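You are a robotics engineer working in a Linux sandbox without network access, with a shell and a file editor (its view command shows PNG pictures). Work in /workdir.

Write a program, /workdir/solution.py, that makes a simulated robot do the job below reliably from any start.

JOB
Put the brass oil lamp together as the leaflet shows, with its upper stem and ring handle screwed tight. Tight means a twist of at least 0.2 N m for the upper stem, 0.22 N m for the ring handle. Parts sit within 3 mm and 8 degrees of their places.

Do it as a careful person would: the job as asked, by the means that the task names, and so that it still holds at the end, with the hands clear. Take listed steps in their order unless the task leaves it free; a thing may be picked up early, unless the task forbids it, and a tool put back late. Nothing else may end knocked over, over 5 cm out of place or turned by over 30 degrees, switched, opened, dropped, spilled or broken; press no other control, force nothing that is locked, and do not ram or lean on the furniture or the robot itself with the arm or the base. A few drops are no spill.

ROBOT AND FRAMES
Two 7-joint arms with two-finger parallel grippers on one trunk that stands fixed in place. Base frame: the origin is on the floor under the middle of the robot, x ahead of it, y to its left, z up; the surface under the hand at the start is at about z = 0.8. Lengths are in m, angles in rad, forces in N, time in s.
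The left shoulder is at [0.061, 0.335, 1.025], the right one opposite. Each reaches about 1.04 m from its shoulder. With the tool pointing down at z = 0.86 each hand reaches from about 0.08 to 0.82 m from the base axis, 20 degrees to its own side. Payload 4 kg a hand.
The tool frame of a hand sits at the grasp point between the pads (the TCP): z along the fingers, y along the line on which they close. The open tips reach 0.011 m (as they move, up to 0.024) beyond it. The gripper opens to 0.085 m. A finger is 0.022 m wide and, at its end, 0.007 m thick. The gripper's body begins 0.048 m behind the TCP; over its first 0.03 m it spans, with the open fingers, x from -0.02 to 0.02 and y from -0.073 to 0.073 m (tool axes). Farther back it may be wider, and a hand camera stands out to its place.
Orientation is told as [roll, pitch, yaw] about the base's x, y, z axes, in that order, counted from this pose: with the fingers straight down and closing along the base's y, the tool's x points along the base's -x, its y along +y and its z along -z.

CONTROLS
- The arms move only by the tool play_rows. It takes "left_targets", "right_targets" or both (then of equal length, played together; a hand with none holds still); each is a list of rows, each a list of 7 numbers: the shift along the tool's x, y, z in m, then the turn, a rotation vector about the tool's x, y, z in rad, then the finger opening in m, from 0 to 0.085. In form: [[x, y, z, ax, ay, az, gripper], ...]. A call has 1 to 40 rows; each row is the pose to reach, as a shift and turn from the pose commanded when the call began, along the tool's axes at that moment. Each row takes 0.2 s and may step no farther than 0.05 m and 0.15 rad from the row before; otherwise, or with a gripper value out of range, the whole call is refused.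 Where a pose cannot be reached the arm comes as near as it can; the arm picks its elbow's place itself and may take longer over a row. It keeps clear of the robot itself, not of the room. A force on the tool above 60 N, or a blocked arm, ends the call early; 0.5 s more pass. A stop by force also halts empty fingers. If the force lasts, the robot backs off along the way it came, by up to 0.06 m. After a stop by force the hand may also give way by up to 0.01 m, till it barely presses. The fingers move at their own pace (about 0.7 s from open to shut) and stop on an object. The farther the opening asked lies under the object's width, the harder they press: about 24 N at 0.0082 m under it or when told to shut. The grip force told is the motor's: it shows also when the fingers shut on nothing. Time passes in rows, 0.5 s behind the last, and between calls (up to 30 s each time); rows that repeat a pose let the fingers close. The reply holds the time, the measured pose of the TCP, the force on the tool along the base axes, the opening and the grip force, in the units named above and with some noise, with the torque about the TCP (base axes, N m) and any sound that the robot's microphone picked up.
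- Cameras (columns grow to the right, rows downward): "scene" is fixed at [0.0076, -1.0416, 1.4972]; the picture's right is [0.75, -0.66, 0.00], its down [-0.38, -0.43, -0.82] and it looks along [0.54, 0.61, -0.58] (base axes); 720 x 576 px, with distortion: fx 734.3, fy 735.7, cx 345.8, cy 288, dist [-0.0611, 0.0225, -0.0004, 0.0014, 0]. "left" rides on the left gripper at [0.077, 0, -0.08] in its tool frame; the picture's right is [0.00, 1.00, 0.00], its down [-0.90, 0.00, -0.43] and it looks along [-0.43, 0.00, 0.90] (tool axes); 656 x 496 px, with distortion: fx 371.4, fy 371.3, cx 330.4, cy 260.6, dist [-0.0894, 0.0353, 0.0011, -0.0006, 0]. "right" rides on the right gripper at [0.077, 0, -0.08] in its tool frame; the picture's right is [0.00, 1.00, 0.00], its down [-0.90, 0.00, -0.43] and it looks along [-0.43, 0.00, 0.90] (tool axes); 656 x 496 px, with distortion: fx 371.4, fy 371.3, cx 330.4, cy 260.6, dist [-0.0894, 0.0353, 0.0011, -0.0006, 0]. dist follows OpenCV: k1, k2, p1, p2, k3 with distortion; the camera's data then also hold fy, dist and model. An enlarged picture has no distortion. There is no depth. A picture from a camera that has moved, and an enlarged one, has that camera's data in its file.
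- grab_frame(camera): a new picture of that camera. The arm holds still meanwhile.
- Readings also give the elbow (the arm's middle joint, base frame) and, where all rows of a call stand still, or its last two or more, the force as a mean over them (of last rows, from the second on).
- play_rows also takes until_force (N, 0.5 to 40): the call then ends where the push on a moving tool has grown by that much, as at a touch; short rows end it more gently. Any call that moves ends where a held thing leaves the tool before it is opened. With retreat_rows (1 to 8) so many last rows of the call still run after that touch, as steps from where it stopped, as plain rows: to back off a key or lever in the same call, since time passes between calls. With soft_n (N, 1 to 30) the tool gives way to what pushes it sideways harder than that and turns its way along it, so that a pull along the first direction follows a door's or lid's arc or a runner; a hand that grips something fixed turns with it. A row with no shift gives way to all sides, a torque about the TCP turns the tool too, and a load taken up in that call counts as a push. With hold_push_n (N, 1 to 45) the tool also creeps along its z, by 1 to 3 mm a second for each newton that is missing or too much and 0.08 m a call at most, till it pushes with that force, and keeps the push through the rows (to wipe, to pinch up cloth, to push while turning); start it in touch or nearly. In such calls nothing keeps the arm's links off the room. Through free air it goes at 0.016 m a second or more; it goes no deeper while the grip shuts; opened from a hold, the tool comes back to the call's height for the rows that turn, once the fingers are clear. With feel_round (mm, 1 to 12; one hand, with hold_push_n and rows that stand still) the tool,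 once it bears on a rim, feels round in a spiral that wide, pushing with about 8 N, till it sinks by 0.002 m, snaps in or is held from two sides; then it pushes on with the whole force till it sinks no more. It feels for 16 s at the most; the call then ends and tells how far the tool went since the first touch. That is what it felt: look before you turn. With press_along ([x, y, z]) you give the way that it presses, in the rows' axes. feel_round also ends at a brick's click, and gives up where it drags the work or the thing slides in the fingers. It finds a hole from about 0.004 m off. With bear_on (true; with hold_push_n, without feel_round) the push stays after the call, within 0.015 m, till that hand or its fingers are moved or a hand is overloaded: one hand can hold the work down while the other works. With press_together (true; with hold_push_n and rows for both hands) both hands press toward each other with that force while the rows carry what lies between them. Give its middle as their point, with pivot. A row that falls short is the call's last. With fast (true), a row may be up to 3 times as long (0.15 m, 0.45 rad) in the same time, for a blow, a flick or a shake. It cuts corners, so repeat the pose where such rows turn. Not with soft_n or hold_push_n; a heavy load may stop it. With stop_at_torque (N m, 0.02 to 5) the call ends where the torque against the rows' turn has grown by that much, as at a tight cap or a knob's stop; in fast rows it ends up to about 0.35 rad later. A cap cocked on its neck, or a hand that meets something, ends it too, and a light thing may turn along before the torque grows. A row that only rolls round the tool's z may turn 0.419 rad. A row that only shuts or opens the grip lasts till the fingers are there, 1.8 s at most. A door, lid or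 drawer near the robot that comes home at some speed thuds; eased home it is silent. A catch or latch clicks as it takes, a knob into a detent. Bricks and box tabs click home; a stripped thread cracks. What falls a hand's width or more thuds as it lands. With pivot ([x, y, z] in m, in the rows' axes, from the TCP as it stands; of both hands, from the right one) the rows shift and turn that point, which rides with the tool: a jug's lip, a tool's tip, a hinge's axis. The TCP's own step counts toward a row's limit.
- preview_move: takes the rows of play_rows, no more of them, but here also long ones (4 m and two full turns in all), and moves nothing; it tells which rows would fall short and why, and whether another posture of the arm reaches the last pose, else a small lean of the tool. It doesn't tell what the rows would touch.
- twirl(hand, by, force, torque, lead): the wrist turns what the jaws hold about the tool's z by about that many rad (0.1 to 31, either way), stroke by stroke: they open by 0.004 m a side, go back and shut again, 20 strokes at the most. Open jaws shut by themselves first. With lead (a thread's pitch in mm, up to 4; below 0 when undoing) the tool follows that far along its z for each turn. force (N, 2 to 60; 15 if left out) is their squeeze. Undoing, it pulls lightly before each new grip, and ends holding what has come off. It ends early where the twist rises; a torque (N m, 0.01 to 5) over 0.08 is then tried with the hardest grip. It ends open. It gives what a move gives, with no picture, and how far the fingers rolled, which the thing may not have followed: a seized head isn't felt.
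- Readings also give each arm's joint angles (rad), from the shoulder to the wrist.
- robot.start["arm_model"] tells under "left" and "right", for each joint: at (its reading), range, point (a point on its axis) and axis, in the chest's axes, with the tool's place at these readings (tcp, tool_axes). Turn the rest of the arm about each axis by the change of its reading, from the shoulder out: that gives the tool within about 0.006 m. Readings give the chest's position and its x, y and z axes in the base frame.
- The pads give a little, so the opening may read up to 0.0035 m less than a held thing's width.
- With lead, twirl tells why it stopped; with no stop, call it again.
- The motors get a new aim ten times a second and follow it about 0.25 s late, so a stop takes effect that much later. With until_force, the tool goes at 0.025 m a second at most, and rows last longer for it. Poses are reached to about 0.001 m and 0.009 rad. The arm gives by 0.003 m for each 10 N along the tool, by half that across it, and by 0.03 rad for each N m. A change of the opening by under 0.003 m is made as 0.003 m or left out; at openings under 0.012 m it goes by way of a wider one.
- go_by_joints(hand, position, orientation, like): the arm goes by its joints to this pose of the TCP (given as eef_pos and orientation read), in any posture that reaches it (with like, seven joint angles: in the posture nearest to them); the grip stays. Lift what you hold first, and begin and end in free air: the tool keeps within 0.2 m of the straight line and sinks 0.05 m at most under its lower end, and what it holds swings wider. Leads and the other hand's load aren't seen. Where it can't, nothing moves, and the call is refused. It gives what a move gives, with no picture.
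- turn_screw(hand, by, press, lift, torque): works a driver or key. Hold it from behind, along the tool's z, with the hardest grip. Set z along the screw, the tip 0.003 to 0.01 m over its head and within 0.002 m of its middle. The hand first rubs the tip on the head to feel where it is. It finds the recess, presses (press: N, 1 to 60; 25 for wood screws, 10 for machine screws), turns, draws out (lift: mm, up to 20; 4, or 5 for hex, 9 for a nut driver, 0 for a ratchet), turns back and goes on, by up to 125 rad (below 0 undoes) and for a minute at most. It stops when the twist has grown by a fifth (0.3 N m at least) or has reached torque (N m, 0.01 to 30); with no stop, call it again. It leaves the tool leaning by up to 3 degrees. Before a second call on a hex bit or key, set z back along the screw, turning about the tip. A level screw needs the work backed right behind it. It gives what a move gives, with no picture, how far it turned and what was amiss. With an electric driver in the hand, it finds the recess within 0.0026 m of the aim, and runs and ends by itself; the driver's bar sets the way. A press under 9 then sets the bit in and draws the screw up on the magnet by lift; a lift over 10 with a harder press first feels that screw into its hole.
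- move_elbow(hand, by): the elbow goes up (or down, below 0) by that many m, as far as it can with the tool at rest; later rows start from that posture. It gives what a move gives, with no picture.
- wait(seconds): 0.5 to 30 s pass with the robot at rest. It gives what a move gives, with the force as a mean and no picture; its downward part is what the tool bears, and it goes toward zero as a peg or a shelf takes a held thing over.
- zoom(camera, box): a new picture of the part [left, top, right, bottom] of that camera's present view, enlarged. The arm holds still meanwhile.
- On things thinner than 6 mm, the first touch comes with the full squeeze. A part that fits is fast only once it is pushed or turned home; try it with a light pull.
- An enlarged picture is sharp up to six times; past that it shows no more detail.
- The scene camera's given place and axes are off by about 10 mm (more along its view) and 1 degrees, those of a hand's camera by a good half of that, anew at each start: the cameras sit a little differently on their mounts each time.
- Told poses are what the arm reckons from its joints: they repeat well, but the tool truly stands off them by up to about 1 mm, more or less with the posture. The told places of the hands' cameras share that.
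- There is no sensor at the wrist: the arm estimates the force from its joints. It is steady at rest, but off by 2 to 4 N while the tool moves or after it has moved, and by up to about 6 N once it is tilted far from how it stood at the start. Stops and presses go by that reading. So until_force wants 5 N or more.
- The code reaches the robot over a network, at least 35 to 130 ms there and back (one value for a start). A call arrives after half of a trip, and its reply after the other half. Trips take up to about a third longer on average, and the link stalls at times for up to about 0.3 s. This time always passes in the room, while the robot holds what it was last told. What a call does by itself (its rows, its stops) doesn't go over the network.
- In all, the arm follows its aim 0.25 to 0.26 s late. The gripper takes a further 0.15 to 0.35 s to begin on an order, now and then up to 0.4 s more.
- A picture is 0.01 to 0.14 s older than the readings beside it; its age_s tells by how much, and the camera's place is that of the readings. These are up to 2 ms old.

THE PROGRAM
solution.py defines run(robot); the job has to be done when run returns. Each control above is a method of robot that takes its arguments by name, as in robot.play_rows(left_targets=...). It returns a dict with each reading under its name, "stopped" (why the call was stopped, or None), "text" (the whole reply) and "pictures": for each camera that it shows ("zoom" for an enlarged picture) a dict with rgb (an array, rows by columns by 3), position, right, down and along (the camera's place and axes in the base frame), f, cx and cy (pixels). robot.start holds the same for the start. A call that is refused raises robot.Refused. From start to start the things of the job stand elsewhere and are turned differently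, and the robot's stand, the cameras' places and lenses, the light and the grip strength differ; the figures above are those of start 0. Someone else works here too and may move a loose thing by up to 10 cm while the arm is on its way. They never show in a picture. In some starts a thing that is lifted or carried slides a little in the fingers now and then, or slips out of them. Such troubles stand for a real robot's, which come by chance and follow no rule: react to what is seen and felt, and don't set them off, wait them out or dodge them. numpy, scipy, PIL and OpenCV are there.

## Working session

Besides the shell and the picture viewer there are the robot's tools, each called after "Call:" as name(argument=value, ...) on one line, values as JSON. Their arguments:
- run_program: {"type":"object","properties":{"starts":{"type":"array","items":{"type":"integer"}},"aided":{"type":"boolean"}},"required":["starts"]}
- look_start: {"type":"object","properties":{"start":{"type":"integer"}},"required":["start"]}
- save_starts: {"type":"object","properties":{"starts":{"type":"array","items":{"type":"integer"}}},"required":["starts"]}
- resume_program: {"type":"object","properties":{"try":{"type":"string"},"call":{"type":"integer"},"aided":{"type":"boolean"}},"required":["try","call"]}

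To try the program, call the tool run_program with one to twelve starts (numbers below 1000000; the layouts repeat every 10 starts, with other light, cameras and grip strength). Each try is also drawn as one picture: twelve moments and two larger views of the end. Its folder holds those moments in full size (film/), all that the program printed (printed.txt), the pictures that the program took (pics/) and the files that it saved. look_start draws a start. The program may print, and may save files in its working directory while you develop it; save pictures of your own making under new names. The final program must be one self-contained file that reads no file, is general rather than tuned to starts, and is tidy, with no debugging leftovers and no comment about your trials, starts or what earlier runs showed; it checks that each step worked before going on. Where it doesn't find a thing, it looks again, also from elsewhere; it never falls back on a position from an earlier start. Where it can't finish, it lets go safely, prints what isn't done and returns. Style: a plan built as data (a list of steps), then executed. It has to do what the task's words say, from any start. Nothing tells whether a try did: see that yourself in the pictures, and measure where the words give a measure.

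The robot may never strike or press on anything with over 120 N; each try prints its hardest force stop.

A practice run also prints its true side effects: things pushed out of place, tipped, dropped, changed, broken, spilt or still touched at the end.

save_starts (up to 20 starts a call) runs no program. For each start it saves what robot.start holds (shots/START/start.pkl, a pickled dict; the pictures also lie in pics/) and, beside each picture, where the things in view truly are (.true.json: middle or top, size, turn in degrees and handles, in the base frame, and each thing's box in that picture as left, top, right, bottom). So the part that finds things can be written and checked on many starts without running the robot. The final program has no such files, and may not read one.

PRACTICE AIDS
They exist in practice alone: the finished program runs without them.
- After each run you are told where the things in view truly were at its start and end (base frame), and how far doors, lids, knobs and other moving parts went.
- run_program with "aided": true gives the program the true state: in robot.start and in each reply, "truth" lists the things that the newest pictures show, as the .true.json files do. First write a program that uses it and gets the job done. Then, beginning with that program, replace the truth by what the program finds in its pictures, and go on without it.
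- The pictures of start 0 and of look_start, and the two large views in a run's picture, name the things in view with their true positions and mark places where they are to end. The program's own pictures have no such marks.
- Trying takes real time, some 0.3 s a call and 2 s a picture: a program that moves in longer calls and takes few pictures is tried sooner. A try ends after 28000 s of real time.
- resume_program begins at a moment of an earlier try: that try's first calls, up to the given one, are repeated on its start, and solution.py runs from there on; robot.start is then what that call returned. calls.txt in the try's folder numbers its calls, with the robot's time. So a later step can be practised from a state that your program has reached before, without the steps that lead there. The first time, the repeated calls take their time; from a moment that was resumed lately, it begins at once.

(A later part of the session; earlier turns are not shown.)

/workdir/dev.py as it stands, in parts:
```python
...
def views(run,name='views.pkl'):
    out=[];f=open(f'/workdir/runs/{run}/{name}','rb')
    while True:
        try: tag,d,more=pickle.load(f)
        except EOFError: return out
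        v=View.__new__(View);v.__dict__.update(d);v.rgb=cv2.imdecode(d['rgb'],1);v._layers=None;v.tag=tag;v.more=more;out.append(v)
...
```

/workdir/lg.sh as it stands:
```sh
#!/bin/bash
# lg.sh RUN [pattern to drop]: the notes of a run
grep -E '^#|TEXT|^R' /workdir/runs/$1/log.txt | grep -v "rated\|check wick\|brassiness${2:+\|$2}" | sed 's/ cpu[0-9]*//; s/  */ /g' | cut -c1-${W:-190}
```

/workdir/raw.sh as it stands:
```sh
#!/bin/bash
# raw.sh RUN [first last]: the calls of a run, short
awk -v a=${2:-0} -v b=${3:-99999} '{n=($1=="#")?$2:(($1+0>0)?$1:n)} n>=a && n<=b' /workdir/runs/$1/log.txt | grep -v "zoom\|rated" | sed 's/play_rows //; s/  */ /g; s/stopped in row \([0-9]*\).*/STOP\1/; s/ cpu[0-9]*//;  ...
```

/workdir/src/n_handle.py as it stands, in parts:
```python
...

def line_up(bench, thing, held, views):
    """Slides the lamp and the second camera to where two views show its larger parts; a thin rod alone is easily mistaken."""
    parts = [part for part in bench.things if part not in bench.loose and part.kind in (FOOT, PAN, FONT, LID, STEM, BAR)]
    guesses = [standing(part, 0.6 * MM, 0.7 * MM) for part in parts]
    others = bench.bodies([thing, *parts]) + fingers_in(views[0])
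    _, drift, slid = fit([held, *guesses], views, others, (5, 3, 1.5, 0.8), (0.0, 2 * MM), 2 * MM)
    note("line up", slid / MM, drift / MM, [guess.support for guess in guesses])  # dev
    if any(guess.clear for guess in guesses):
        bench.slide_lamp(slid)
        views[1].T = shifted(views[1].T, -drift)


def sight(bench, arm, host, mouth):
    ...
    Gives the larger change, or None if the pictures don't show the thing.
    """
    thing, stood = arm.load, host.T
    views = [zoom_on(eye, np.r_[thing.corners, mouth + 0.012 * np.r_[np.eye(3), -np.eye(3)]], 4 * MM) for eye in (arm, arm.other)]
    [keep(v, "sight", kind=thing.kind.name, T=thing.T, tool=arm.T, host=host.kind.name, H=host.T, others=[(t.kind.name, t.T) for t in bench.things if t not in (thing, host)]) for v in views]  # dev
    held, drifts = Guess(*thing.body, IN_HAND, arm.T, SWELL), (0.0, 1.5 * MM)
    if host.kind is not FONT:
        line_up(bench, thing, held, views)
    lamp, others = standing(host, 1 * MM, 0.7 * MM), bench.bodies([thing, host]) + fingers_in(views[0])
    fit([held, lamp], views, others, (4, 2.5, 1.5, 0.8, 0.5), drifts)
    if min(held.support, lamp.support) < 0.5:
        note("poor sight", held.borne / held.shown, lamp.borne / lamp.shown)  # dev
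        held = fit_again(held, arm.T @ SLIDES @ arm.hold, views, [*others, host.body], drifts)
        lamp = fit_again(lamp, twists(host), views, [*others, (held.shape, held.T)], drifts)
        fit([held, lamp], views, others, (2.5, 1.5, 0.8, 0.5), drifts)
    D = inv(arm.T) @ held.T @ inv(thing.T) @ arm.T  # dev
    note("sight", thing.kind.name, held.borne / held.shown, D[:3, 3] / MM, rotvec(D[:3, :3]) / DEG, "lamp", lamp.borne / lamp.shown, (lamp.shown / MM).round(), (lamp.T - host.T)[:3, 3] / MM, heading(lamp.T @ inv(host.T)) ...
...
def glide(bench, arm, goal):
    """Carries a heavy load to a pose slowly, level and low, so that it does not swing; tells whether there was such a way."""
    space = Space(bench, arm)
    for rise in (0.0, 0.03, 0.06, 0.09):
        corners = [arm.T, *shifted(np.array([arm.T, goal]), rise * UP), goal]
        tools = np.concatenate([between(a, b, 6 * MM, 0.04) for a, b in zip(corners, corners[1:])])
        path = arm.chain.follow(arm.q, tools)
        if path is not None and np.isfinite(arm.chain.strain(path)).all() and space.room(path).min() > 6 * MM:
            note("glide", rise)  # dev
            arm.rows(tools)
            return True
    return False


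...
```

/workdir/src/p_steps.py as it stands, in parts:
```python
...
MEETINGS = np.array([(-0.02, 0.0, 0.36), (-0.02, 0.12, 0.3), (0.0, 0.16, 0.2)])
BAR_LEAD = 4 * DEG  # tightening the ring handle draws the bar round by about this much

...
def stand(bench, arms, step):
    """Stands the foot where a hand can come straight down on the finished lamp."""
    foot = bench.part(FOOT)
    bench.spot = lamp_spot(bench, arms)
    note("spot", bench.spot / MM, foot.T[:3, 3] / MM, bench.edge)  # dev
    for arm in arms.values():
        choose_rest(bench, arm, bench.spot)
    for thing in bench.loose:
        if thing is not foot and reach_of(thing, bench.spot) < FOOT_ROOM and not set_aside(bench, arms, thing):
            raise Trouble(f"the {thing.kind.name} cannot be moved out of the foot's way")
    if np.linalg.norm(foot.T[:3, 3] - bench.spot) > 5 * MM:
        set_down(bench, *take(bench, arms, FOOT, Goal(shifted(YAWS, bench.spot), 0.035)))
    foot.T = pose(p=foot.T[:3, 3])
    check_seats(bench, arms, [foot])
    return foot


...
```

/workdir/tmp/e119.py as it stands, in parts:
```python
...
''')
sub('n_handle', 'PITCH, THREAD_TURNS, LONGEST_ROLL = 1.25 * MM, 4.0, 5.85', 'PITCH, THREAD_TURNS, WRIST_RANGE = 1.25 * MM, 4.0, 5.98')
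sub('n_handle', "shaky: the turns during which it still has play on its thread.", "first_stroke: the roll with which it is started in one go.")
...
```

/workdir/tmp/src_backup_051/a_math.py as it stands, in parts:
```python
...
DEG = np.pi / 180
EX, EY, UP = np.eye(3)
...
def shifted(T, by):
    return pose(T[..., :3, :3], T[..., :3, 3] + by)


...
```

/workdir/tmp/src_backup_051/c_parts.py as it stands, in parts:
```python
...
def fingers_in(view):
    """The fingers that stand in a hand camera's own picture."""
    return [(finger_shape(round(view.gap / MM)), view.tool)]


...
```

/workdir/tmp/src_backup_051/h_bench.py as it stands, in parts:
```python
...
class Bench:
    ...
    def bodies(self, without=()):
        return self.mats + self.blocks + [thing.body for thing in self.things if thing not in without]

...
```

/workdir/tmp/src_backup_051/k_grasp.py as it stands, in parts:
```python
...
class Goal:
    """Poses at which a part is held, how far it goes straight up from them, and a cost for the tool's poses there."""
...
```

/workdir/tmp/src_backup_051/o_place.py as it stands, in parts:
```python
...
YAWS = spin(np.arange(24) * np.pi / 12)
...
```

View /workdir/tmp/o.png

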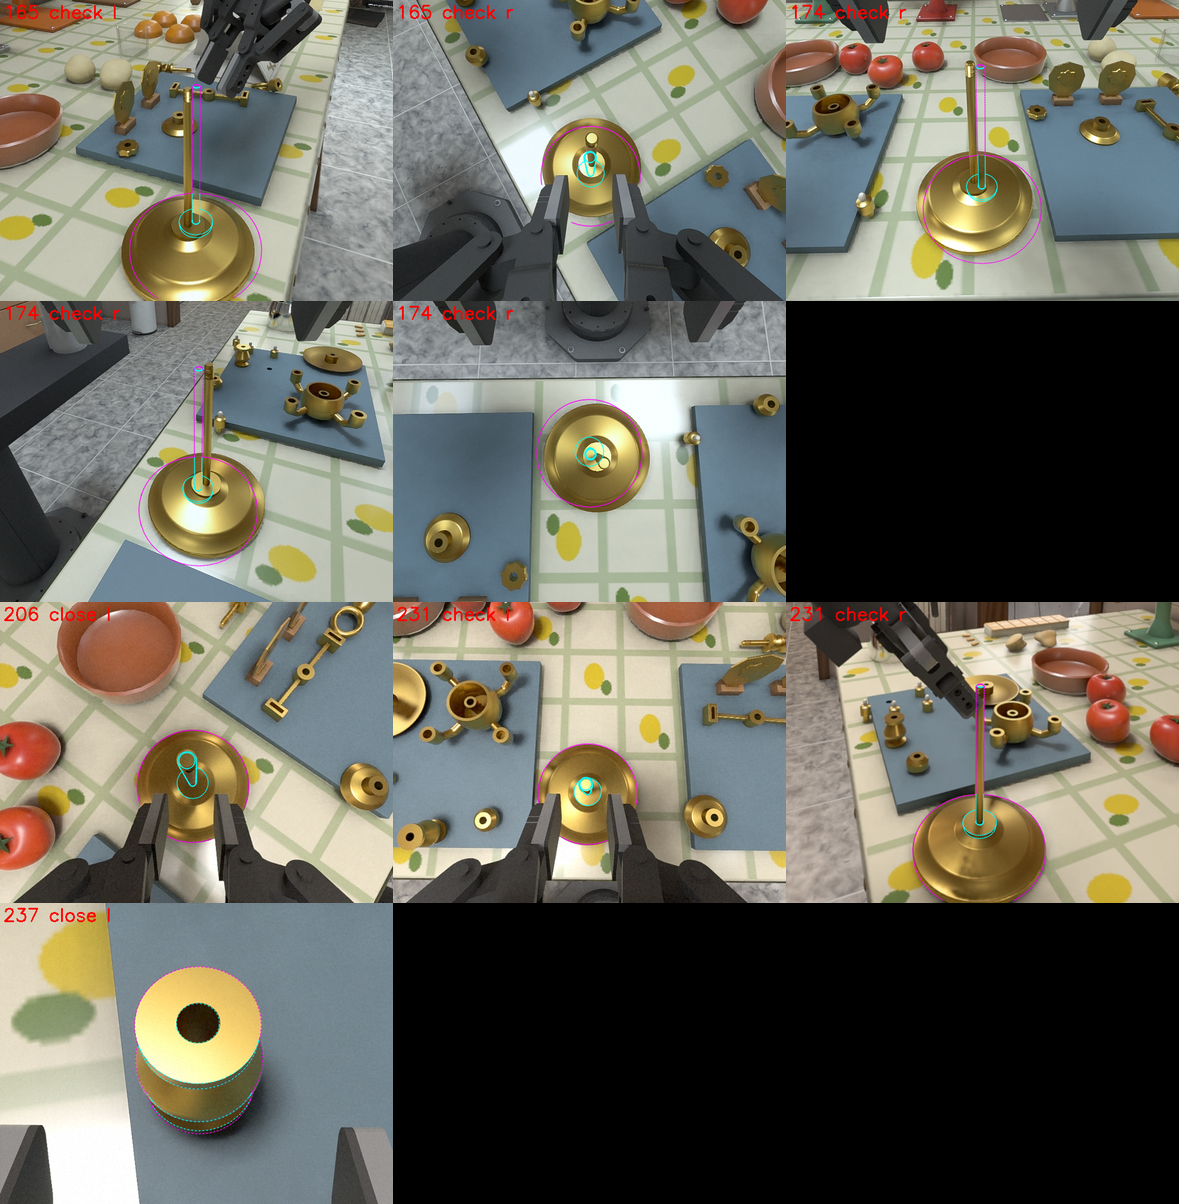

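```bash
cd /workdir && cat > tmp/e120.py <<'EOF'
from tmp.ed import *
sub('n_handle', '''    for rise in (0.0, 0.03, 0.06, 0.09):
        corners = [arm.T, *shifted(np.array([arm.T, goal]), rise * UP), goal]
''', '''    for rise in (0.0, 0.03, 0.06):
        corners = [arm.T, shifted(arm.T, ((goal - arm.T)[2, 3] + rise) * UP), shifted(goal, rise * UP), goal]
''')
sub('n_handle', "slowly, level and low, so that", "slowly and level, so that")
sub('p_steps', "Goal(shifted(YAWS, bench.spot), 0.035)", "Goal(shifted(YAWS, bench.spot), FOOT_SLIDE)")
sub('p_steps', "BAR_LEAD = 4 * DEG", "FOOT_SLIDE = 0.07  # the heavy foot may sink this far in the fingers\nBAR_LEAD = 4 * DEG")
EOF
python3 -m tmp.e120; ./lg.sh 051_start97 "rated\|sites\|check \|slid\|line up\|brassiness\|wring" | awk '$2>=500 && $2<=1260' | cut -c1-190
```

```text
# 500 over [-0.36 -0.01 0.3 ]
# 501 entry False [-0.36 -0.41 -8.1 ]
# 507 CHECKPOINT s8
# 507 plan font lid 24 1 right 0.97 w20 | tilt 25 az 35 camz 0.42 open 38 c 0.13 | tilt 25 az 45 camz 0.42 open 38 c 0.30
# 514 pick font lid right [0.92] [252.] [ 0.21 0.02 -0. ] 0.00
# 517 gripped 20.30 20.00 24.9
# 524 sight font lid [0.82 0.82] [-0.09 -0.45 0.43] [-0.19 -0.28 -0.17] lamp [0.9 0.77] [98. 83.] [-0.18 -0.08 0.26] -0.00
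# 526 over [0.45 0.65 0.1 ]
# 527 entry False [-0.35 -0.75 -7.8 ]
# 533 CHECKPOINT s9
# 533 plan upper stem 24 1 None
# 533 plan upper stem 24 4 None
# 533 plan upper stem 1 4 None
# 533 plan upper stem 24 4 right 8.98 w26 | tilt 15 az -59 camz 0.05 open 37 c 2.13 | tilt 2 az 45 camz 0.04 open 44 c 5.57
# 533 plan upper stem 1 4 right 8.98 w26 | tilt 15 az -59 camz 0.05 open 37 c 2.13 | tilt 2 az 45 camz 0.04 open 44 c 5.57
# 539 pick upper stem right [0.81] [262.] [-0.24 -0.25 -0.03] 0.08
# 541 SETBACK mount the upper stem the fingers met something on the way to the upper stem
# 541 CHECKPOINT trouble
# 602 plan upper stem 24 1 None
# 602 plan upper stem 24 4 None
# 602 plan upper stem 1 4 None
# 602 plan upper stem 24 4 right 9.82 w26 | tilt 15 az -61 camz 0.04 open 32 c 1.86 | tilt 2 az -15 camz 0.04 open 44 c 5.62
# 602 plan upper stem 1 4 right 9.82 w26 | tilt 15 az -61 camz 0.04 open 32 c 1.86 | tilt 2 az -15 camz 0.04 open 44 c 5.62
# 607 pick upper stem right [0.76] [271.] [-0.21 -0.08 -0. ] -0.02
# 609 SETBACK mount the upper stem the fingers met something on the way to the upper stem
# 609 CHECKPOINT trouble
# 668 plan upper stem 24 1 None
# 668 plan upper stem 24 4 None
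# 668 plan upper stem 1 4 None
# 668 plan upper stem 24 4 right 14.17 w26 | tilt 15 az -60 camz 0.04 open 32 c 1.97 | tilt 2 az 15 camz 0.04 open 44 c 5.67
# 668 plan upper stem 1 4 right 14.17 w26 | tilt 15 az -60 camz 0.04 open 32 c 1.97 | tilt 2 az 15 camz 0.04 open 44 c 5.67
# 675 pick upper stem right [0.76] [271.] [-0.53 -0.2 0.03] -0.02
# 678 gripped 23.10 26.20 24.3
# 679 SETBACK mount the upper stem the upper stem slipped out of the fingers
# 679 CHECKPOINT trouble
# 737 strayed [ 0.64 0.23 1.5 0.04 0.68 0.98 -1.5 ]
# 770 SETBACK mount the upper stem the upper stem is not to be seen
# 770 CHECKPOINT trouble
# 823 plan upper stem 24 1 None
# 823 plan upper stem 24 4 None
# 823 plan upper stem 1 4 None
# 823 plan upper stem 24 4 None
# 823 plan upper stem 1 4 right 10.73 w41 | tilt 35 az -77 camz 0.57 open 52 c 1.80 | tilt 34 az 67 camz 0.56 open 59 c 5.76
# 829 pick upper stem right [0.82] [272.] [-0.15 0.28 0.02] 0.16
# 832 gripped 40.30 40.50 24.7
# 850 plan upper stem 24 1 right 1.25 w26 | tilt 17 az 164 camz -0.30 open 44 c 0.21 | tilt 75 az 75 camz 0.97 open 44 c 0.50
# 854 pick upper stem right [0.85] [274.] [ 0.03 -0.24 -0.06] -0.07
# 857 gripped 25.50 26.20 24.6
# 861 strayed [-0.24 0.12 -0.41 -0.01 0.22 0.22 -0.1 ]
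# 866 sight upper stem [0.77 0.7 ] [2.27 0.02 1.39] [ 0.36 -0.46 0.28] lamp [0.85 0.84] [71. 36.] [ 0.08 -0.03 0.22] -0.00
# 869 sight upper stem [0.79 0.69] [ 0.05 0.05 -0.36] [0.18 0.09 0.03] lamp [0.82 0.9 ] [69. 36.] [ 0.05 -0.07 0.13] -0.00
# 871 over [ 0.16 -0.09 -0.2 ]
# 872 entry False [ 0.06 -0.19 -7.1 ]
# 877 CHECKPOINT s10
# 877 screw left 0.67 [ 0.55 0.99 -0.33 0.28 0.29 1.88 -0.12] brace 0.87
# 877 screw right 0.38 [ 0.4 0.83 -0.37 0.63 0.27 1.7 -0.09] brace 1.04
# 885 pick upper stem right [0.83 0.75] [238. 202.] [ 0.42 0.68 -0.53] 0.00
# 887 steady (1.04 [-0.02 -0.97 -0.26] -0.97 0.04)
# 891 pick oil font left [0.5] [470.] [-0.36 -1.22 -0.19] 0.44
# 894 braced 17.80 25.3 [-1.8 4.9 -1.3]
# 959 CHECKPOINT s11
# 959 slots right [0.06 0.45 0.04 0.12 0.45 0.06 0.12 0.04] (-175.83 -85.83 4.17 94.17)
# 959 plan shade bar 2 1 right 2.25 w20 | tilt 25 az 8 camz 0.43 open 38 c 0.22 | tilt 25 az 94 camz 0.42 open 38 c 1.33
# 966 pick shade bar right [0.87] [522.] [-0.58 -0.49 -0.26] -0.03
# 969 gripped 20.60 20.00 24.4
# 978 sight shade bar [0.76 0.67] [-0.46 -0.15 1.23] [-0.03 -0.36 0.23] lamp [0.73 0.71] [159. 246.] [ 0.06 -0.03 -0.21] -0.00
# 980 over [ 0.25 -0.13 0.22]
# 981 entry False [-0.15 0.37 -7.78]
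# 987 CHECKPOINT s12
# 987 plan fluted collar 8 1 right 1.35 w29 | tilt 15 az -11 camz 0.26 open 47 c 0.54 | tilt 15 az 75 camz 0.26 open 47 c 0.38
# 993 pick fluted collar right [0.77] [202.] [-0.49 -0.45 0.02] -0.64
# 996 gripped 28.00 29.00 24.6
# 1003 sight fluted collar [0.81 0.7 ] [-0.26 -0.41 1.05] [-0.01 -1.4 -0.23] lamp [0.77 0.69] [121. 54.] [ 0.16 -0.05 0.3 ] -0.00
# 1005 over [-1.06 -0.04 1.28]
# 1006 entry False [ 0.24 -0.54 -8.42]
# 1012 CHECKPOINT s13
# 1012 plan ring handle 2 1 None
# 1012 plan ring handle 2 4 right 6.91 w22 | tilt 29 az 55 camz 0.02 open 40 c 0.17 | tilt 19 az 28 camz 0.32 open 40 c 6.00
# 1012 plan ring handle 1 4 right 6.91 w22 | tilt 29 az 55 camz 0.02 open 40 c 0.17 | tilt 19 az 28 camz 0.32 open 40 c 6.00
# 1017 pick ring handle right [0.91] [258.] [-0.34 -0.85 -0.1 ] 0.05
# 1020 gripped 22.70 22.00 24.9
# 1034 plan ring handle 2 1 right 5.10 w22 | tilt 7 az -122 camz -0.11 open 40 c 0.14 | tilt 95 az 0 camz 1.00 open 40 c 3.01
# 1039 pick ring handle right [0.89] [250.] [-0.34 0.14 -0.08] -0.02
# 1042 gripped 22.70 22.00 24.7
# 1051 sight ring handle [0.92 0.89] [ 2.65 -0.05 -0.16] [-0.02 -3.04 -0.38] lamp [0.77 nan] [31. 0.] [-0.28 -0.17 -0.15] -0.00
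# 1054 poor sight [0.88 0.74] [0.44 0.09]
# 1054 sight ring handle [0.88 0.73] [-0.44 0.27 -0.05] [0.27 0.24 0.29] lamp [0.45 0.09] [ 47. 115.] [-0.37 0.49 -0.2 ] -0.00
# 1056 SETBACK mount the ring handle the upper stem is not where it was
# 1056 CHECKPOINT trouble
# 1064 plan ring handle 2 1 right 5.84 w22 | tilt 6 az -120 camz 0.10 open 40 c 0.47 | tilt 95 az 0 camz -1.00 open 40 c 3.69
# 1070 pick ring handle right [0.81] [269.] [-1.72 -1.15 -0.03] -0.20
# 1073 gripped 22.70 22.00 25.0
# 1084 sight ring handle [0.55 0.88] [-2.19 -0.67 -0.13] [-0.05 2.67 0.96] lamp [0.26 0.68] [13. 32.] [-0.14 0.08 -0.01] 0.00
# 1087 sight ring handle [0.53 0.88] [ 0.14 -0.14 -0.21] [0.1 0.15 0.35] lamp [0.24 0.73] [13. 32.] [-0.02 -0.09 -0.06] 0.00
# 1089 over [ 0.1 -0.2 0.2]
# 1090 entry True [ 0.1 -0.6 -1.8]
# 1095 sight ring handle [0.61 0.85] [-0.54 0.28 0.04] [-0.44 0.13 0.16] lamp [0.25 0.69] [11. 28.] [-0. 0.03 -0.04] 0.00
# 1097 over [-0.27 -0.37 -0.23]
# 1098 entry True [-0.47 -0.57 -0.93]
# 1103 sight ring handle [0.58 0.83] [ 0.03 0.02 -0.05] [0.01 0.04 0.47] lamp [0.23 0.84] [11. 22.] [-0.13 -0.13 -0.03] 0.00
# 1105 over [-0.25 0.63 0.76]
# 1106 entry False [ 0.25 0.33 -5.94]
# 1112 CHECKPOINT s14
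# 1112 screw right 1.78 [ 0.33 0.77 -0.36 0.62 0.25 1.77 1.03] brace 0.31
# 1120 pick ring handle right [0.76 0.87] [130. 213.] [ 0.82 0.92 -1.05] -0.43
# 1122 steady (0.31 [ 0.06 -0.96 -0.26] -0.97 0.05)
# 1126 pick shade bar left [0.41] [127.] [-0.47 -1.82 -0.07] 0.10
# 1139 SETBACK screw the ring handle the shade bar is not where it was
# 1139 CHECKPOINT trouble
# 1140 screw right 1.82 [ 0.33 0.78 -0.36 0.61 0.26 1.78 1.02] brace 0.24
# 1147 pick ring handle right [0.78 0.87] [132. 214.] [-0.96 -0.74 -0.15] -0.04
# 1149 steady (0.31 [ 0.06 -0.96 -0.26] -0.97 0.05)
# 1153 pick shade bar left [0.47] [131.] [-1.31 0.91 0.02] -0.44
# 1156 braced 25.20 24.5 [-1.5 4.9 -1.4]
# 1156 skew 3.29
# 1215 skew 0.54
# 1215 CHECKPOINT s15
# 1215 plan lamp shade 2 1 right 0.71 w2 | tilt 35 az 90 camz 0.57 open 20 c 0.39 | tilt 35 az 0 camz 0.57 open 20 c 0.20
# 1222 pick lamp shade right [0.7] [147.] [-0.1 -0.7 0.01] 0.04
# 1225 gripped 2.10 2.00 19.0
# 1233 sight lamp shade [0.8 0.84] [-0.35 -0.16 1.75] [-0.58 0.33 -0.79] lamp [0.73 0.8 ] [332. 174.] [ 0.57 -0. 0.52] 0.12
# 1235 over [-0.92 0.14 1.07]
# 1236 entry False [ 0.68 -0.26 -8.23]
# 1242 CHECKPOINT s16
# 1242 plan lamp shade 2 1 right 0.98 w2 | tilt 25 az 90 camz 0.42 open 20 c 0.61 | tilt 25 az 0 camz 0.42 open 20 c 0.24
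# 1247 pick lamp shade right [0.6] [168.] [-0.13 -0.15 -0. ] -0.00
# 1250 gripped 2.10 2.00 18.7
# 1251 SETBACK mount the lamp shade the lamp shade slipped out of the fingers
# 1251 CHECKPOINT trouble
```

```bash
cd /workdir && W=170 ./raw.sh 051_start97 538 541;  W=170 ./raw.sh 051_start97 607 609; O=1 python3 -m tmp.v 051_start97 close 535 680 3 0.6 2>&1 | tail -2; cp tmp/o.png tmp/o1.png; O=1 python3 -m tmp.v 051_start97 sight 1050 1056 4 0.45 2>&1 | tail -2; python3 - <<'EOF'
from PIL import Image
a=Image.open('/workdir/tmp/o1.png'); b=Image.open('/workdir/tmp/o.png')
c=Image.new('RGB',(max(a.width,b.width),a.height+b.height)); c.paste(a,(0,0)); c.paste(b,(0,a.height)); c.save('/workdir/tmp/o.png'); print(c.size)
EOF
```

```text
538 t982 r n1 [ 1.02 0.07 -0.53 -0.19 -0.05 -0.06 37.2 ] -> [ 814.4 -362.3 876.6] F [ 0. 1. -1.] M [-0.4 -0.1 -0.01] gap 38.1/0 
# 539 pick upper stem right [0.81] [262.] [-0.24 -0.25 -0.03] 0.08
540 t982 r n1 [-0.65 0.42 0.85 -0.08 -0.06 -0.03 37.2 ] -> [ 814.3 -363.6 876.6] F [0.4 1.5 0. ] M [-0.51 0.21 -0.19] gap 38.1/0 
541 t985 r n10 [ -2.07 -12.29 44.02 0.32 0.22 0.04 37.2 ] {'until_force': 12} -> [ 813.3 -363.6 842.4] F [-0.3 1.2 0.6] M [ 0. 0.14 -0.11] gap 38.1/0 STOP10
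# 541 SETBACK mount the upper stem the fingers met something on the way to the upper stem
# 541 CHECKPOINT trouble
# 607 pick upper stem right [0.76] [271.] [-0.21 -0.08 0. ] -0.02
608 t1168 r n1 [ 0.01 -0.4 0.29 0.21 -0.1 -0.09 32.2 ] -> [ 807.6 -351. 877. ] F [0.6 0.6 0. ] M [-0.09 0.11 -0.1 ] gap 32.5/0 
609 t1170 r n9 [-0.52 0.7 44.76 0.09 -0.1 -0.09 32.2 ] {'until_force': 12} -> [ 812.2 -361. 842. ] F [-1. 1.2 2.3] M [-0.23 0.15 -0.01] gap 32.5/0 STOP9
# 609 SETBACK mount the upper stem the fingers met something on the way to the upper stem
# 609 CHECKPOINT trouble
(1180, 526)
```

View /workdir/tmp/o.png

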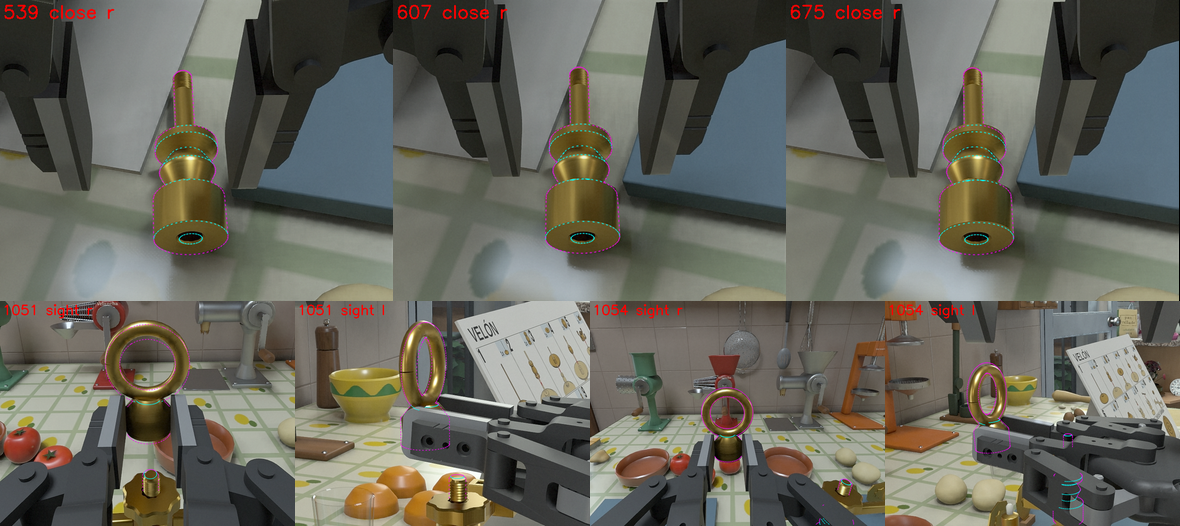

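```bash
cd /workdir && cat > tmp/e121.py <<'EOF'
from tmp.ed import *
sub('n_handle', "def line_up(bench, thing, held, views):", "def line_up(bench, arm, held, views):")
sub('n_handle', "    others = bench.bodies([thing, *parts]) + fingers_in(views[0])\n", "    others = [*bench.bodies([arm.load, *parts]), arm.body]\n")
sub('n_handle', "line_up(bench, thing, held, views)\n", "line_up(bench, arm, held, views)\n")
sub('n_handle', "bench.bodies([thing, host]) + fingers_in(views[0])", "[*bench.bodies([thing, host]), arm.body]")
EOF
python3 -m tmp.e121; cat src/e_fit.py | sed -n 1,153p
```

```text
# ---------------------------------------------------------------- fitting shapes to pictures

def first_hit(view, uv, bodies):
    """The depth at which the rays through these pixels first meet a (shape, pose) of the list."""
    depth = np.full(len(uv), np.inf)
    if not len(uv):
        return depth
    rays, low, high = view.rays(uv), uv.min(0), uv.max(0)
    for shape, T in bodies:
        C = inv(view.T) @ T
        x = apply(C, shape.middle)
        if x[2] > 2 * shape.radius:
            centre, reach = (view.K @ x)[:2] / x[2], 1.6 * view.K[0, 0] * shape.radius / (x[2] - shape.radius)
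            if (centre + reach < low).any() or (centre - reach > high).any():
                continue
        normals = shape.normals @ C[:3, :3].T
        offset = (normals * apply(C, shape.faces[:, 0])).sum(1)
        faces = apply(C, shape.faces[offset < 0].reshape(-1, 3)).reshape(-1, 4, 3)
        normals, offset = normals[offset < 0], offset[offset < 0]
        walls = np.cross(faces, np.roll(faces, -1, 1)).astype(np.float32)
        flat = rays.astype(np.float32)
        within = flat @ walls[:, 0].T <= 0
        for k in (1, 2, 3):
            within &= flat @ walls[:, k].T <= 0
        ray, face = np.nonzero(within)
        np.minimum.at(depth, ray, offset[face] / np.minimum((rays[ray] * normals[face]).sum(1), -1e-9))
    return depth


def visible_edges(view, shape, T, others, most=260):
    """Points on the outline and sharp edges of a shape that a view shows.

    Gives their places, outward directions in the picture, the lengths they stand for and
    whether each lies on the outline against the background.
    """
    sight = unit(shape.edge_at - apply(inv(T), view.eye))
    facing = (shape.edge_normals * sight[:, None]).sum(2)
    contour = facing[:, 0] * facing[:, 1] < 0
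    k = np.nonzero(contour | (shape.edge_sharp & (facing.max(1) < 0)))[0]
    k = k[view.inside(view.project(apply(T, shape.edge_at[k]))[0], 4)]
    share = max(1.0, len(k) / (2 * most))
    k = k[(np.arange(int(len(k) / share)) * share).astype(int)]
    at = apply(T, shape.edge_at[k])
    across = np.cross(shape.edge_along[k], sight[k])
    length = shape.edge_length[k] * np.linalg.norm(across, axis=1) * share
    across = unit(across) * np.where((across * shape.edge_normals[k].sum(1)).sum(1) < 0, -1, 1)[:, None]
    uv, depth = view.project(at)
    tangent = unit(view.project(at + MM * shape.edge_along[k] @ T[:3, :3].T)[0] - uv)
    normal = tangent[:, ::-1] * (1, -1)
    normal *= np.where((normal * (view.project(at + MM * across @ T[:3, :3].T)[0] - uv)).sum(1) < 0, -1, 1)[:, None]
    pixel = (view.K[0, 0] / depth)[:, None]
    own = first_hit(view, uv + normal * pixel * 0.15 * MM, [(shape, T)])
    keep = own > depth - 0.8 * MM
    outline = contour[k] & np.isinf(own)
    if others and keep.any():
        beside = np.concatenate([(uv + normal * pixel * side * MM)[keep] for side in (-0.7, 0.7)])
        keep[keep] = first_hit(view, beside, others).reshape(2, -1).min(0) > depth[keep] - 1 * MM
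    return at[keep], normal[keep], length[keep], outline[keep]


def find_edges(view, at, normal, outline, reach):
    """How far along its normal (m) the picture shows each edge point, and how clearly."""
    uv, depth = view.project(at)
    pixel = view.K[0, 0] / depth
    step = np.maximum(reach * pixel / 12, 0.5)
    index = np.arange(-16, 17)
    line = uv[:, None] + normal[:, None] * (step[:, None] * index)[..., None]
    aside = (normal[:, ::-1] * (1, -1) * np.clip(0.3 * MM * pixel, 0.7, 2.5)[:, None])[:, None]
    profile = sum(cv2.remap(view.layers, (line + side * aside).astype(np.float32), None, cv2.INTER_LINEAR,
                            borderMode=cv2.BORDER_REPLICATE) for side in (-1, 0, 1)) / 3
    wide = (step < 0.8)[:, None, None]
    slope = np.where(wide, profile[:, 6:-2] - profile[:, 2:-6], profile[:, 5:-3] - profile[:, 3:-5])
    contrast = np.sqrt((slope[..., :3] ** 2) @ np.float32([1, 3, 3]))
    total = np.cumsum(profile[..., 3], 1) - profile[..., 3] / 2
    drop = (2 * total[:, 4:-4] - total[:, :-8] - total[:, 8:]) / 4
    strength = contrast / (contrast + 0.35) * np.where(outline[:, None], 0.45 + 0.9 * np.maximum(drop, -0.3), 0.6)
    offset = index[4:-4] * (step / pixel)[:, None]
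    best = (strength * np.exp(-0.5 * (offset / reach) ** 2))[:, 1:-1].argmax(1) + 1
    rows = np.arange(len(at))
    for _ in range(2):
        best = np.clip(best + contrast[rows[:, None], best[:, None] + (-1, 0, 1)].argmax(1) - 1, 1, 23)
    a, b, c = (contrast[rows, best + d] for d in (-1, 0, 1))
    fine = np.clip((a - c) / np.minimum(2 * (a - 2 * b + c), -1e-6), -0.5, 0.5)
    return offset[rows, best] + fine * step / pixel, strength[rows, best]


@dataclass
class Guess:
    """Where a shape is thought to be, and how far that may be off along and about the axes of a frame.

    swell: by how much the true outline may be fuller or leaner than the shape's.
    A fit moves it, and notes for each view how long its visible edges are and how much of them the picture bears out.
    """
    shape: Shape
    T: np.ndarray
    slack: tuple
    frame: np.ndarray = None
    swell: float = 0.0
    shown: np.ndarray = None
    borne: np.ndarray = None

    @property
    def support(self):
        return self.borne.sum() / max(self.shown.sum(), 1e-9)

    @property
    def clear(self):
        """Whether the pictures together, or one of them alone, bear the guess out."""
        return (self.borne.sum() > 0.4 * self.shown.sum() + 2 * MM) or (self.borne > 0.45 * self.shown + 5 * MM).any()


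def fit(guesses, views, others=(), reaches=(4, 2.5, 1.5, 0.8), drifts=0.0, together=0.0):
    """Moves the guesses till their edges lie on those in the views; gives each view's drift, then their slide as one.

    drifts tells how far each camera may be off, together how far that slide may be; a guess with a frame keeps out of it.
    """
    frames = [pose(p=apply(guess.T, guess.shape.middle)) if guess.frame is None else guess.frame for guess in guesses]
    starts = [guess.T for guess in guesses]
    drifts = np.r_[np.repeat(np.broadcast_to(drifts, len(views)), 3), together, together, 0]
    prior = np.maximum(np.r_[np.ravel([(*guess.slack, guess.swell) for guess in guesses]), drifts], 1e-6) ** -2
    state = np.zeros(len(prior))
    own, offsets = state[:7 * len(guesses)].reshape(-1, 7), state[7 * len(guesses):].reshape(-1, 3)
    for reach in reaches:
        found = [np.empty((0, 5 + len(state)))]
        for (n, guess), (k, view) in itertools.product(enumerate(guesses), enumerate(views)):
            about = [*others, *((other.shape, other.T) for other in guesses if other is not guess)]
            about = [(shape, shifted(T, offsets[k])) for shape, T in about] + fingers_in(view)
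            at, normal, length, outline = visible_edges(view, guess.shape, shifted(guess.T, offsets[k]), about)
            if len(at) >= 3:
                uv, depth = view.project(at)
                push = np.c_[normal, -(normal * view.rays(uv)[:, :2]).sum(1)] @ view.T[:3, :3].T
                local, J = push @ frames[n][:3, :3], np.zeros((len(at), len(state)))
                J[:, 7 * n:7 * n + 7] = np.c_[local, np.cross(apply(inv(frames[n]), at) - own[n, :3], local), outline]
                J[:, own.size + 3 * k:own.size + 3 * k + 3], J[:, -3:] = push, push * (guess.frame is None)
                found.append(np.c_[(*find_edges(view, at, normal, outline, reach * MM), length * np.where(outline, 1.0, 0.6),
                                    depth / view.K[0, 0], np.full(len(at), n * len(views) + k), J)])
        (gap, strength, length, size, pair), J = np.concatenate(found)[:, :5].T, np.concatenate(found)[:, 5:]
        sharp, move = np.maximum(0.15 * MM, 0.45 * size), np.zeros(len(state))
        for tolerance in (0.6, 0.4, 0.25, 0.2, 0.2):
            scale = np.maximum(sharp, tolerance * reach * MM)
            w = np.maximum(strength, 0) * length / (3 * MM) / (scale ** 2 + (gap - J @ move) ** 2) ** 2 * scale ** 2
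            move = np.linalg.solve(J.T @ (J * w[:, None]) + np.diag(prior), J.T @ (w * gap) - prior * state)
        offsets += move[own.size:].reshape(-1, 3)
        close = np.exp(-0.5 * ((gap - J @ move) / (2 * sharp)) ** 2) * ramp(strength, 0.05, 0.25)
        shown, borne = (np.bincount(pair.astype(int), length * share, len(guesses) * len(views)).reshape(len(guesses), -1)
                        for share in (1.0, close))
        for n, (guess, step) in enumerate(zip(guesses, move[:own.size].reshape(-1, 7))):
            own[n, :6] = np.r_[own[n, :3] + step[:3], rotvec(rot(step[3:6]) @ rot(own[n, 3:6]))]
            change = frames[n] @ pose(rot(own[n, 3:6]), own[n, :3]) @ inv(frames[n])
            guess.T = shifted(change @ starts[n], offsets[-1] * (guess.frame is None))
            guess.shown, guess.borne = shown[n], borne[n]
    return offsets
```

```bash
cd /workdir && for r in runs/04[89]_* runs/05[01]_*; do grep -h SETBACK $r/log.txt | sed "s/^# [0-9]* cpu[0-9]* SETBACK //" | uniq -c | sed "s/^ */$(basename $r | cut -c10-) /"; done | cut -c1-120 | grep -v "^9[4-9].*shade" 
```

```text
60 3 stand the lamp foot not in its seat: lamp foot
60 1 mount the baluster the lamp foot is not where it was
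60 1 mount the ring handle the ring handle slipped out of the fingers
60 1 screw the ring handle the ring handle is not where it was
62 1 mount the ring handle the fingers missed the ring handle
63 1 mount the baluster not in its seat: baluster
63 6 mount the baluster the baluster is not to be seen
64 1 mount the font lid the font lid could not be brought into its seat
64 1 mount the fluted collar the fluted collar could not be brought into its seat
64 1 mount the ring handle the ring handle has slid in the fingers
64 1 screw the ring handle the fingers have lost the part that they turn
66 2 mount the upper stem the upper stem slipped out of the fingers
66 1 mount the ring handle the right arm was stopped: stopped in row 15 (right hand): the force on the tool passed its l
66 1 mount the ring handle not in its seat: wick holder, wick holder
66 7 mount the wick holder there is no way to bring the wick holder to its place
67 5 mount the upper stem the fingers met something on the way to the upper stem
67 1 mount the upper stem not in its seat: wick holder, wick holder, wick holder
67 7 mount the wick holder the wick holder is not to be seen
68 1 screw the upper stem not in its seat: wick holder, wick holder
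68 1 mount the wick holder not in its seat: wick holder
68 2 mount the wick holder the fingers missed the wick holder
68 7 mount the wick holder the wick holder is not to be seen
69 1 mount the brass bead the brass bead slipped out of the fingers
69 1 mount the ring handle the ring handle slipped out of the fingers
72 1 mount the drip pan the drip pan slipped out of the fingers
72 1 mount the oil font the oil font is not where it was
72 1 mount the ring handle the fingers missed the ring handle
72 1 mount the lamp shade the lamp shade has slid in the fingers
73 1 stand the lamp foot the lamp foot slipped out of the fingers
73 1 stand the lamp foot not in its seat: lamp foot
73 2 mount the fluted collar the fingers missed the fluted collar
73 1 mount the ring handle the ring handle has slid in the fingers
73 1 mount the ring handle not in its seat: wick holder
74 1 mount the fluted collar the fingers missed the fluted collar
77 1 stand the lamp foot the right arm fell short
77 2 stand the lamp foot the lamp foot slipped out of the fingers
77 1 mount the wick holder the wick holder is not where it was
77 7 mount the upper stem there is no way to bring the upper stem to its place
78 1 mount the upper stem the upper stem slipped out of the fingers
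78 1 mount the shade bar the shade bar has slid in the fingers
78 1 mount the lamp shade the lamp shade is not where it was
79 1 stand the lamp foot the lamp foot is not where it was
80 1 mount the fluted collar the fluted collar slipped out of the fingers
80 1 screw the ring handle the shade bar is not where it was
81 1 mount the oil font the oil font slipped out of the fingers
81 1 mount the wick holder the wick holder slipped out of the fingers
81 1 mount the shade bar the shade bar slipped out of the fingers
82 1 screw the ring handle the fingers have lost the part that they turn
82 1 mount the lamp shade not in its seat: lamp shade
82 1 mount the lamp shade the lamp shade is not where it was
82 5 mount the lamp shade there is no way to bring the lamp shade to its place
84 1 stand the lamp foot the right arm fell short
84 1 stand the lamp foot not in its seat: lamp foot
84 1 mount the font lid the font lid is not where it was
84 1 mount the shade bar the shade bar slipped out of the fingers
85 1 mount the baluster the baluster slipped out of the fingers
86 1 mount the upper stem the upper stem slipped out of the fingers
86 1 mount the fluted collar the fluted collar slipped out of the fingers
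86 2 mount the ring handle the ring handle slipped out of the fingers
86 1 mount the lamp shade the lamp shade has slid in the fingers
87 1 screw the upper stem not in its seat: wick holder, wick holder, wick holder
87 7 mount the wick holder the wick holder is not to be seen
88 1 mount the baluster the baluster is not where it was
90 2 mount the baluster the wick holder is not where it was
90 2 mount the baluster the fingers missed the wick holder
90 1 mount the baluster the wick holder is not where it was
90 1 mount the baluster the fingers missed the wick holder
90 1 mount the baluster the wick holder is not where it was
91 1 mount the brass bead the brass bead slipped out of the fingers
91 1 mount the ring handle the fingers missed the ring handle
93 1 mount the font lid the font lid has slid in the fingers
93 1 screw the upper stem not in its seat: wick holder, wick holder
95 1 screw the upper stem not in its seat: wick holder, wick holder
95 7 mount the wick holder the wick holder is not to be seen
96 1 mount the oil font the oil font has slid in the fingers
96 1 mount the upper stem the upper stem has slid in the fingers
97 1 stand the lamp foot the right arm fell short
97 1 stand the lamp foot not in its seat: lamp foot
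97 1 mount the baluster the baluster slipped out of the fingers
97 2 mount the upper stem the fingers met something on the way to the upper stem
97 1 mount the upper stem the upper stem slipped out of the fingers
97 1 mount the upper stem the upper stem is not to be seen
97 1 mount the ring handle the upper stem is not where it was
98 1 mount the baluster the baluster is not where it was
99 6 stand the lamp foot the left arm fell short
99 1 mount the font lid the font lid has slid in the fingers
99 1 mount the upper stem not in its seat: wick holder, wick holder
```

```bash
cd /workdir && ls && ls src tmp | head -150 && cat build.sh && wc -l src/*.py
```

```text
__pycache__
build.sh
dev.py
lg.py
lg.sh
mont.py
pics
raw.sh
runs
shots
solution.py
src
start0
tmp
truths.py
xb.sh
src:
a_math.py
b_shapes.py
c_parts.py
d_view.py
e_fit.py
f_chain.py
g_arm.py
h_bench.py
i_survey.py
j_find.py
k_grasp.py
l_moves.py
m_look.py
n_handle.py
o_place.py
p_steps.py
q_run.py
x_dev.py

tmp:
a.png
a.txt
all.sh
b.png
b.txt
benches
c.png
cal.py
cal0.pkl
cal2.pkl
cal7.pkl
calls.py
d1.py
d2.py
d3.py
drop.py
e1.py
e10.py
e100.py
e101.py
e102.py
e103.py
e104.py
e105.py
e106.py
e107.py
e108.py
e109.py
e11.py
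e110.py
e111.py
e112.py
e113.py
e114.py
e115.py
e116.py
e117.py
e118.py
e119.py
e12.py
e120.py
e121.py
e13.py
e14.py
e2.py
e3.py
e4.py
e5.py
e6.py
e60.py
e7.py
e8.py
e9.py
ed.py
fake.py
j_find_old.txt
left.png
m1.py
m2.py
medians.pkl
mk_data.py
mkb.py
model.py
o.png
o1.png
one.py
p1.py
p2.py
p3.py
p4.py
p5.py
p6.py
p7.py
parts.pkl
plot.py
r1.py
ref_baluster.txt
ref_bar.txt
ref_bead.txt
ref_collar.txt
ref_font.txt
ref_lid.txt
ref_ring.txt
ref_shade.txt
ref_stem.txt
ref_wick.txt
refine.py
right.png
s60.py
s61.py
sights.txt
sim.py
src_backup_029
src_backup_035
src_backup_036
src_backup_048
src_backup_049
src_backup_050
src_backup_051
src_relay
state_0000_x.pkl
t1.py
t10.py
t11.py
t12.py
t13.out
t13.py
t14.py
t15.py
t16.py
t17.py
t18.py
t19.py
t2.py
t3.py
t30.py
t31.py
t32.py
t4.py
t40.py
t41.py
t5.py
t50.py
t51.py
t52.py
t53.py
t54.py
t55.py
t56.py
#!/bin/bash
# usage: build.sh            the final program
#        build.sh dev        the same with logging
#        build.sh exp.py     with logging and another run()
#        build.sh RUN CALL   with logging, going on from the saved state of that call
cd /workdir
if [ -z "$1" ]; then cat src/[a-w]_*.py | grep -v '# dev$' > solution.py
elif [ "$1" = dev ]; then cat src/[a-w]_*.py src/x_dev.py > solution.py
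elif [ -n "$2" ]; then f=$(ls /workdir/runs/$1/state_$(printf %04d $2)_*.pkl | tail -1); cat src/[a-w]_*.py src/x_dev.py > solution.py
  printf 'def run(robot):\n    robot = Recorder(robot)\n    bench, arms = restore("%s", robot)\n    %s\n    carry_out(bench, arms)\n' $f "${3:-pass}" >> solution.py
else cat src/[a-w]_*.py src/x_dev.py "$@" > solution.py; fi
python3 -m py_compile solution.py && wc -l solution.py
    93 src/a_math.py
    78 src/b_shapes.py
   184 src/c_parts.py
    62 src/d_view.py
   153 src/e_fit.py
    97 src/f_chain.py
   159 src/g_arm.py
   233 src/h_bench.py
   238 src/i_survey.py
   232 src/j_find.py
   258 src/k_grasp.py
    78 src/l_moves.py
   145 src/m_look.py
   445 src/n_handle.py
    61 src/o_place.py
   267 src/p_steps.py
    65 src/q_run.py
    92 src/x_dev.py
  2940 total
```

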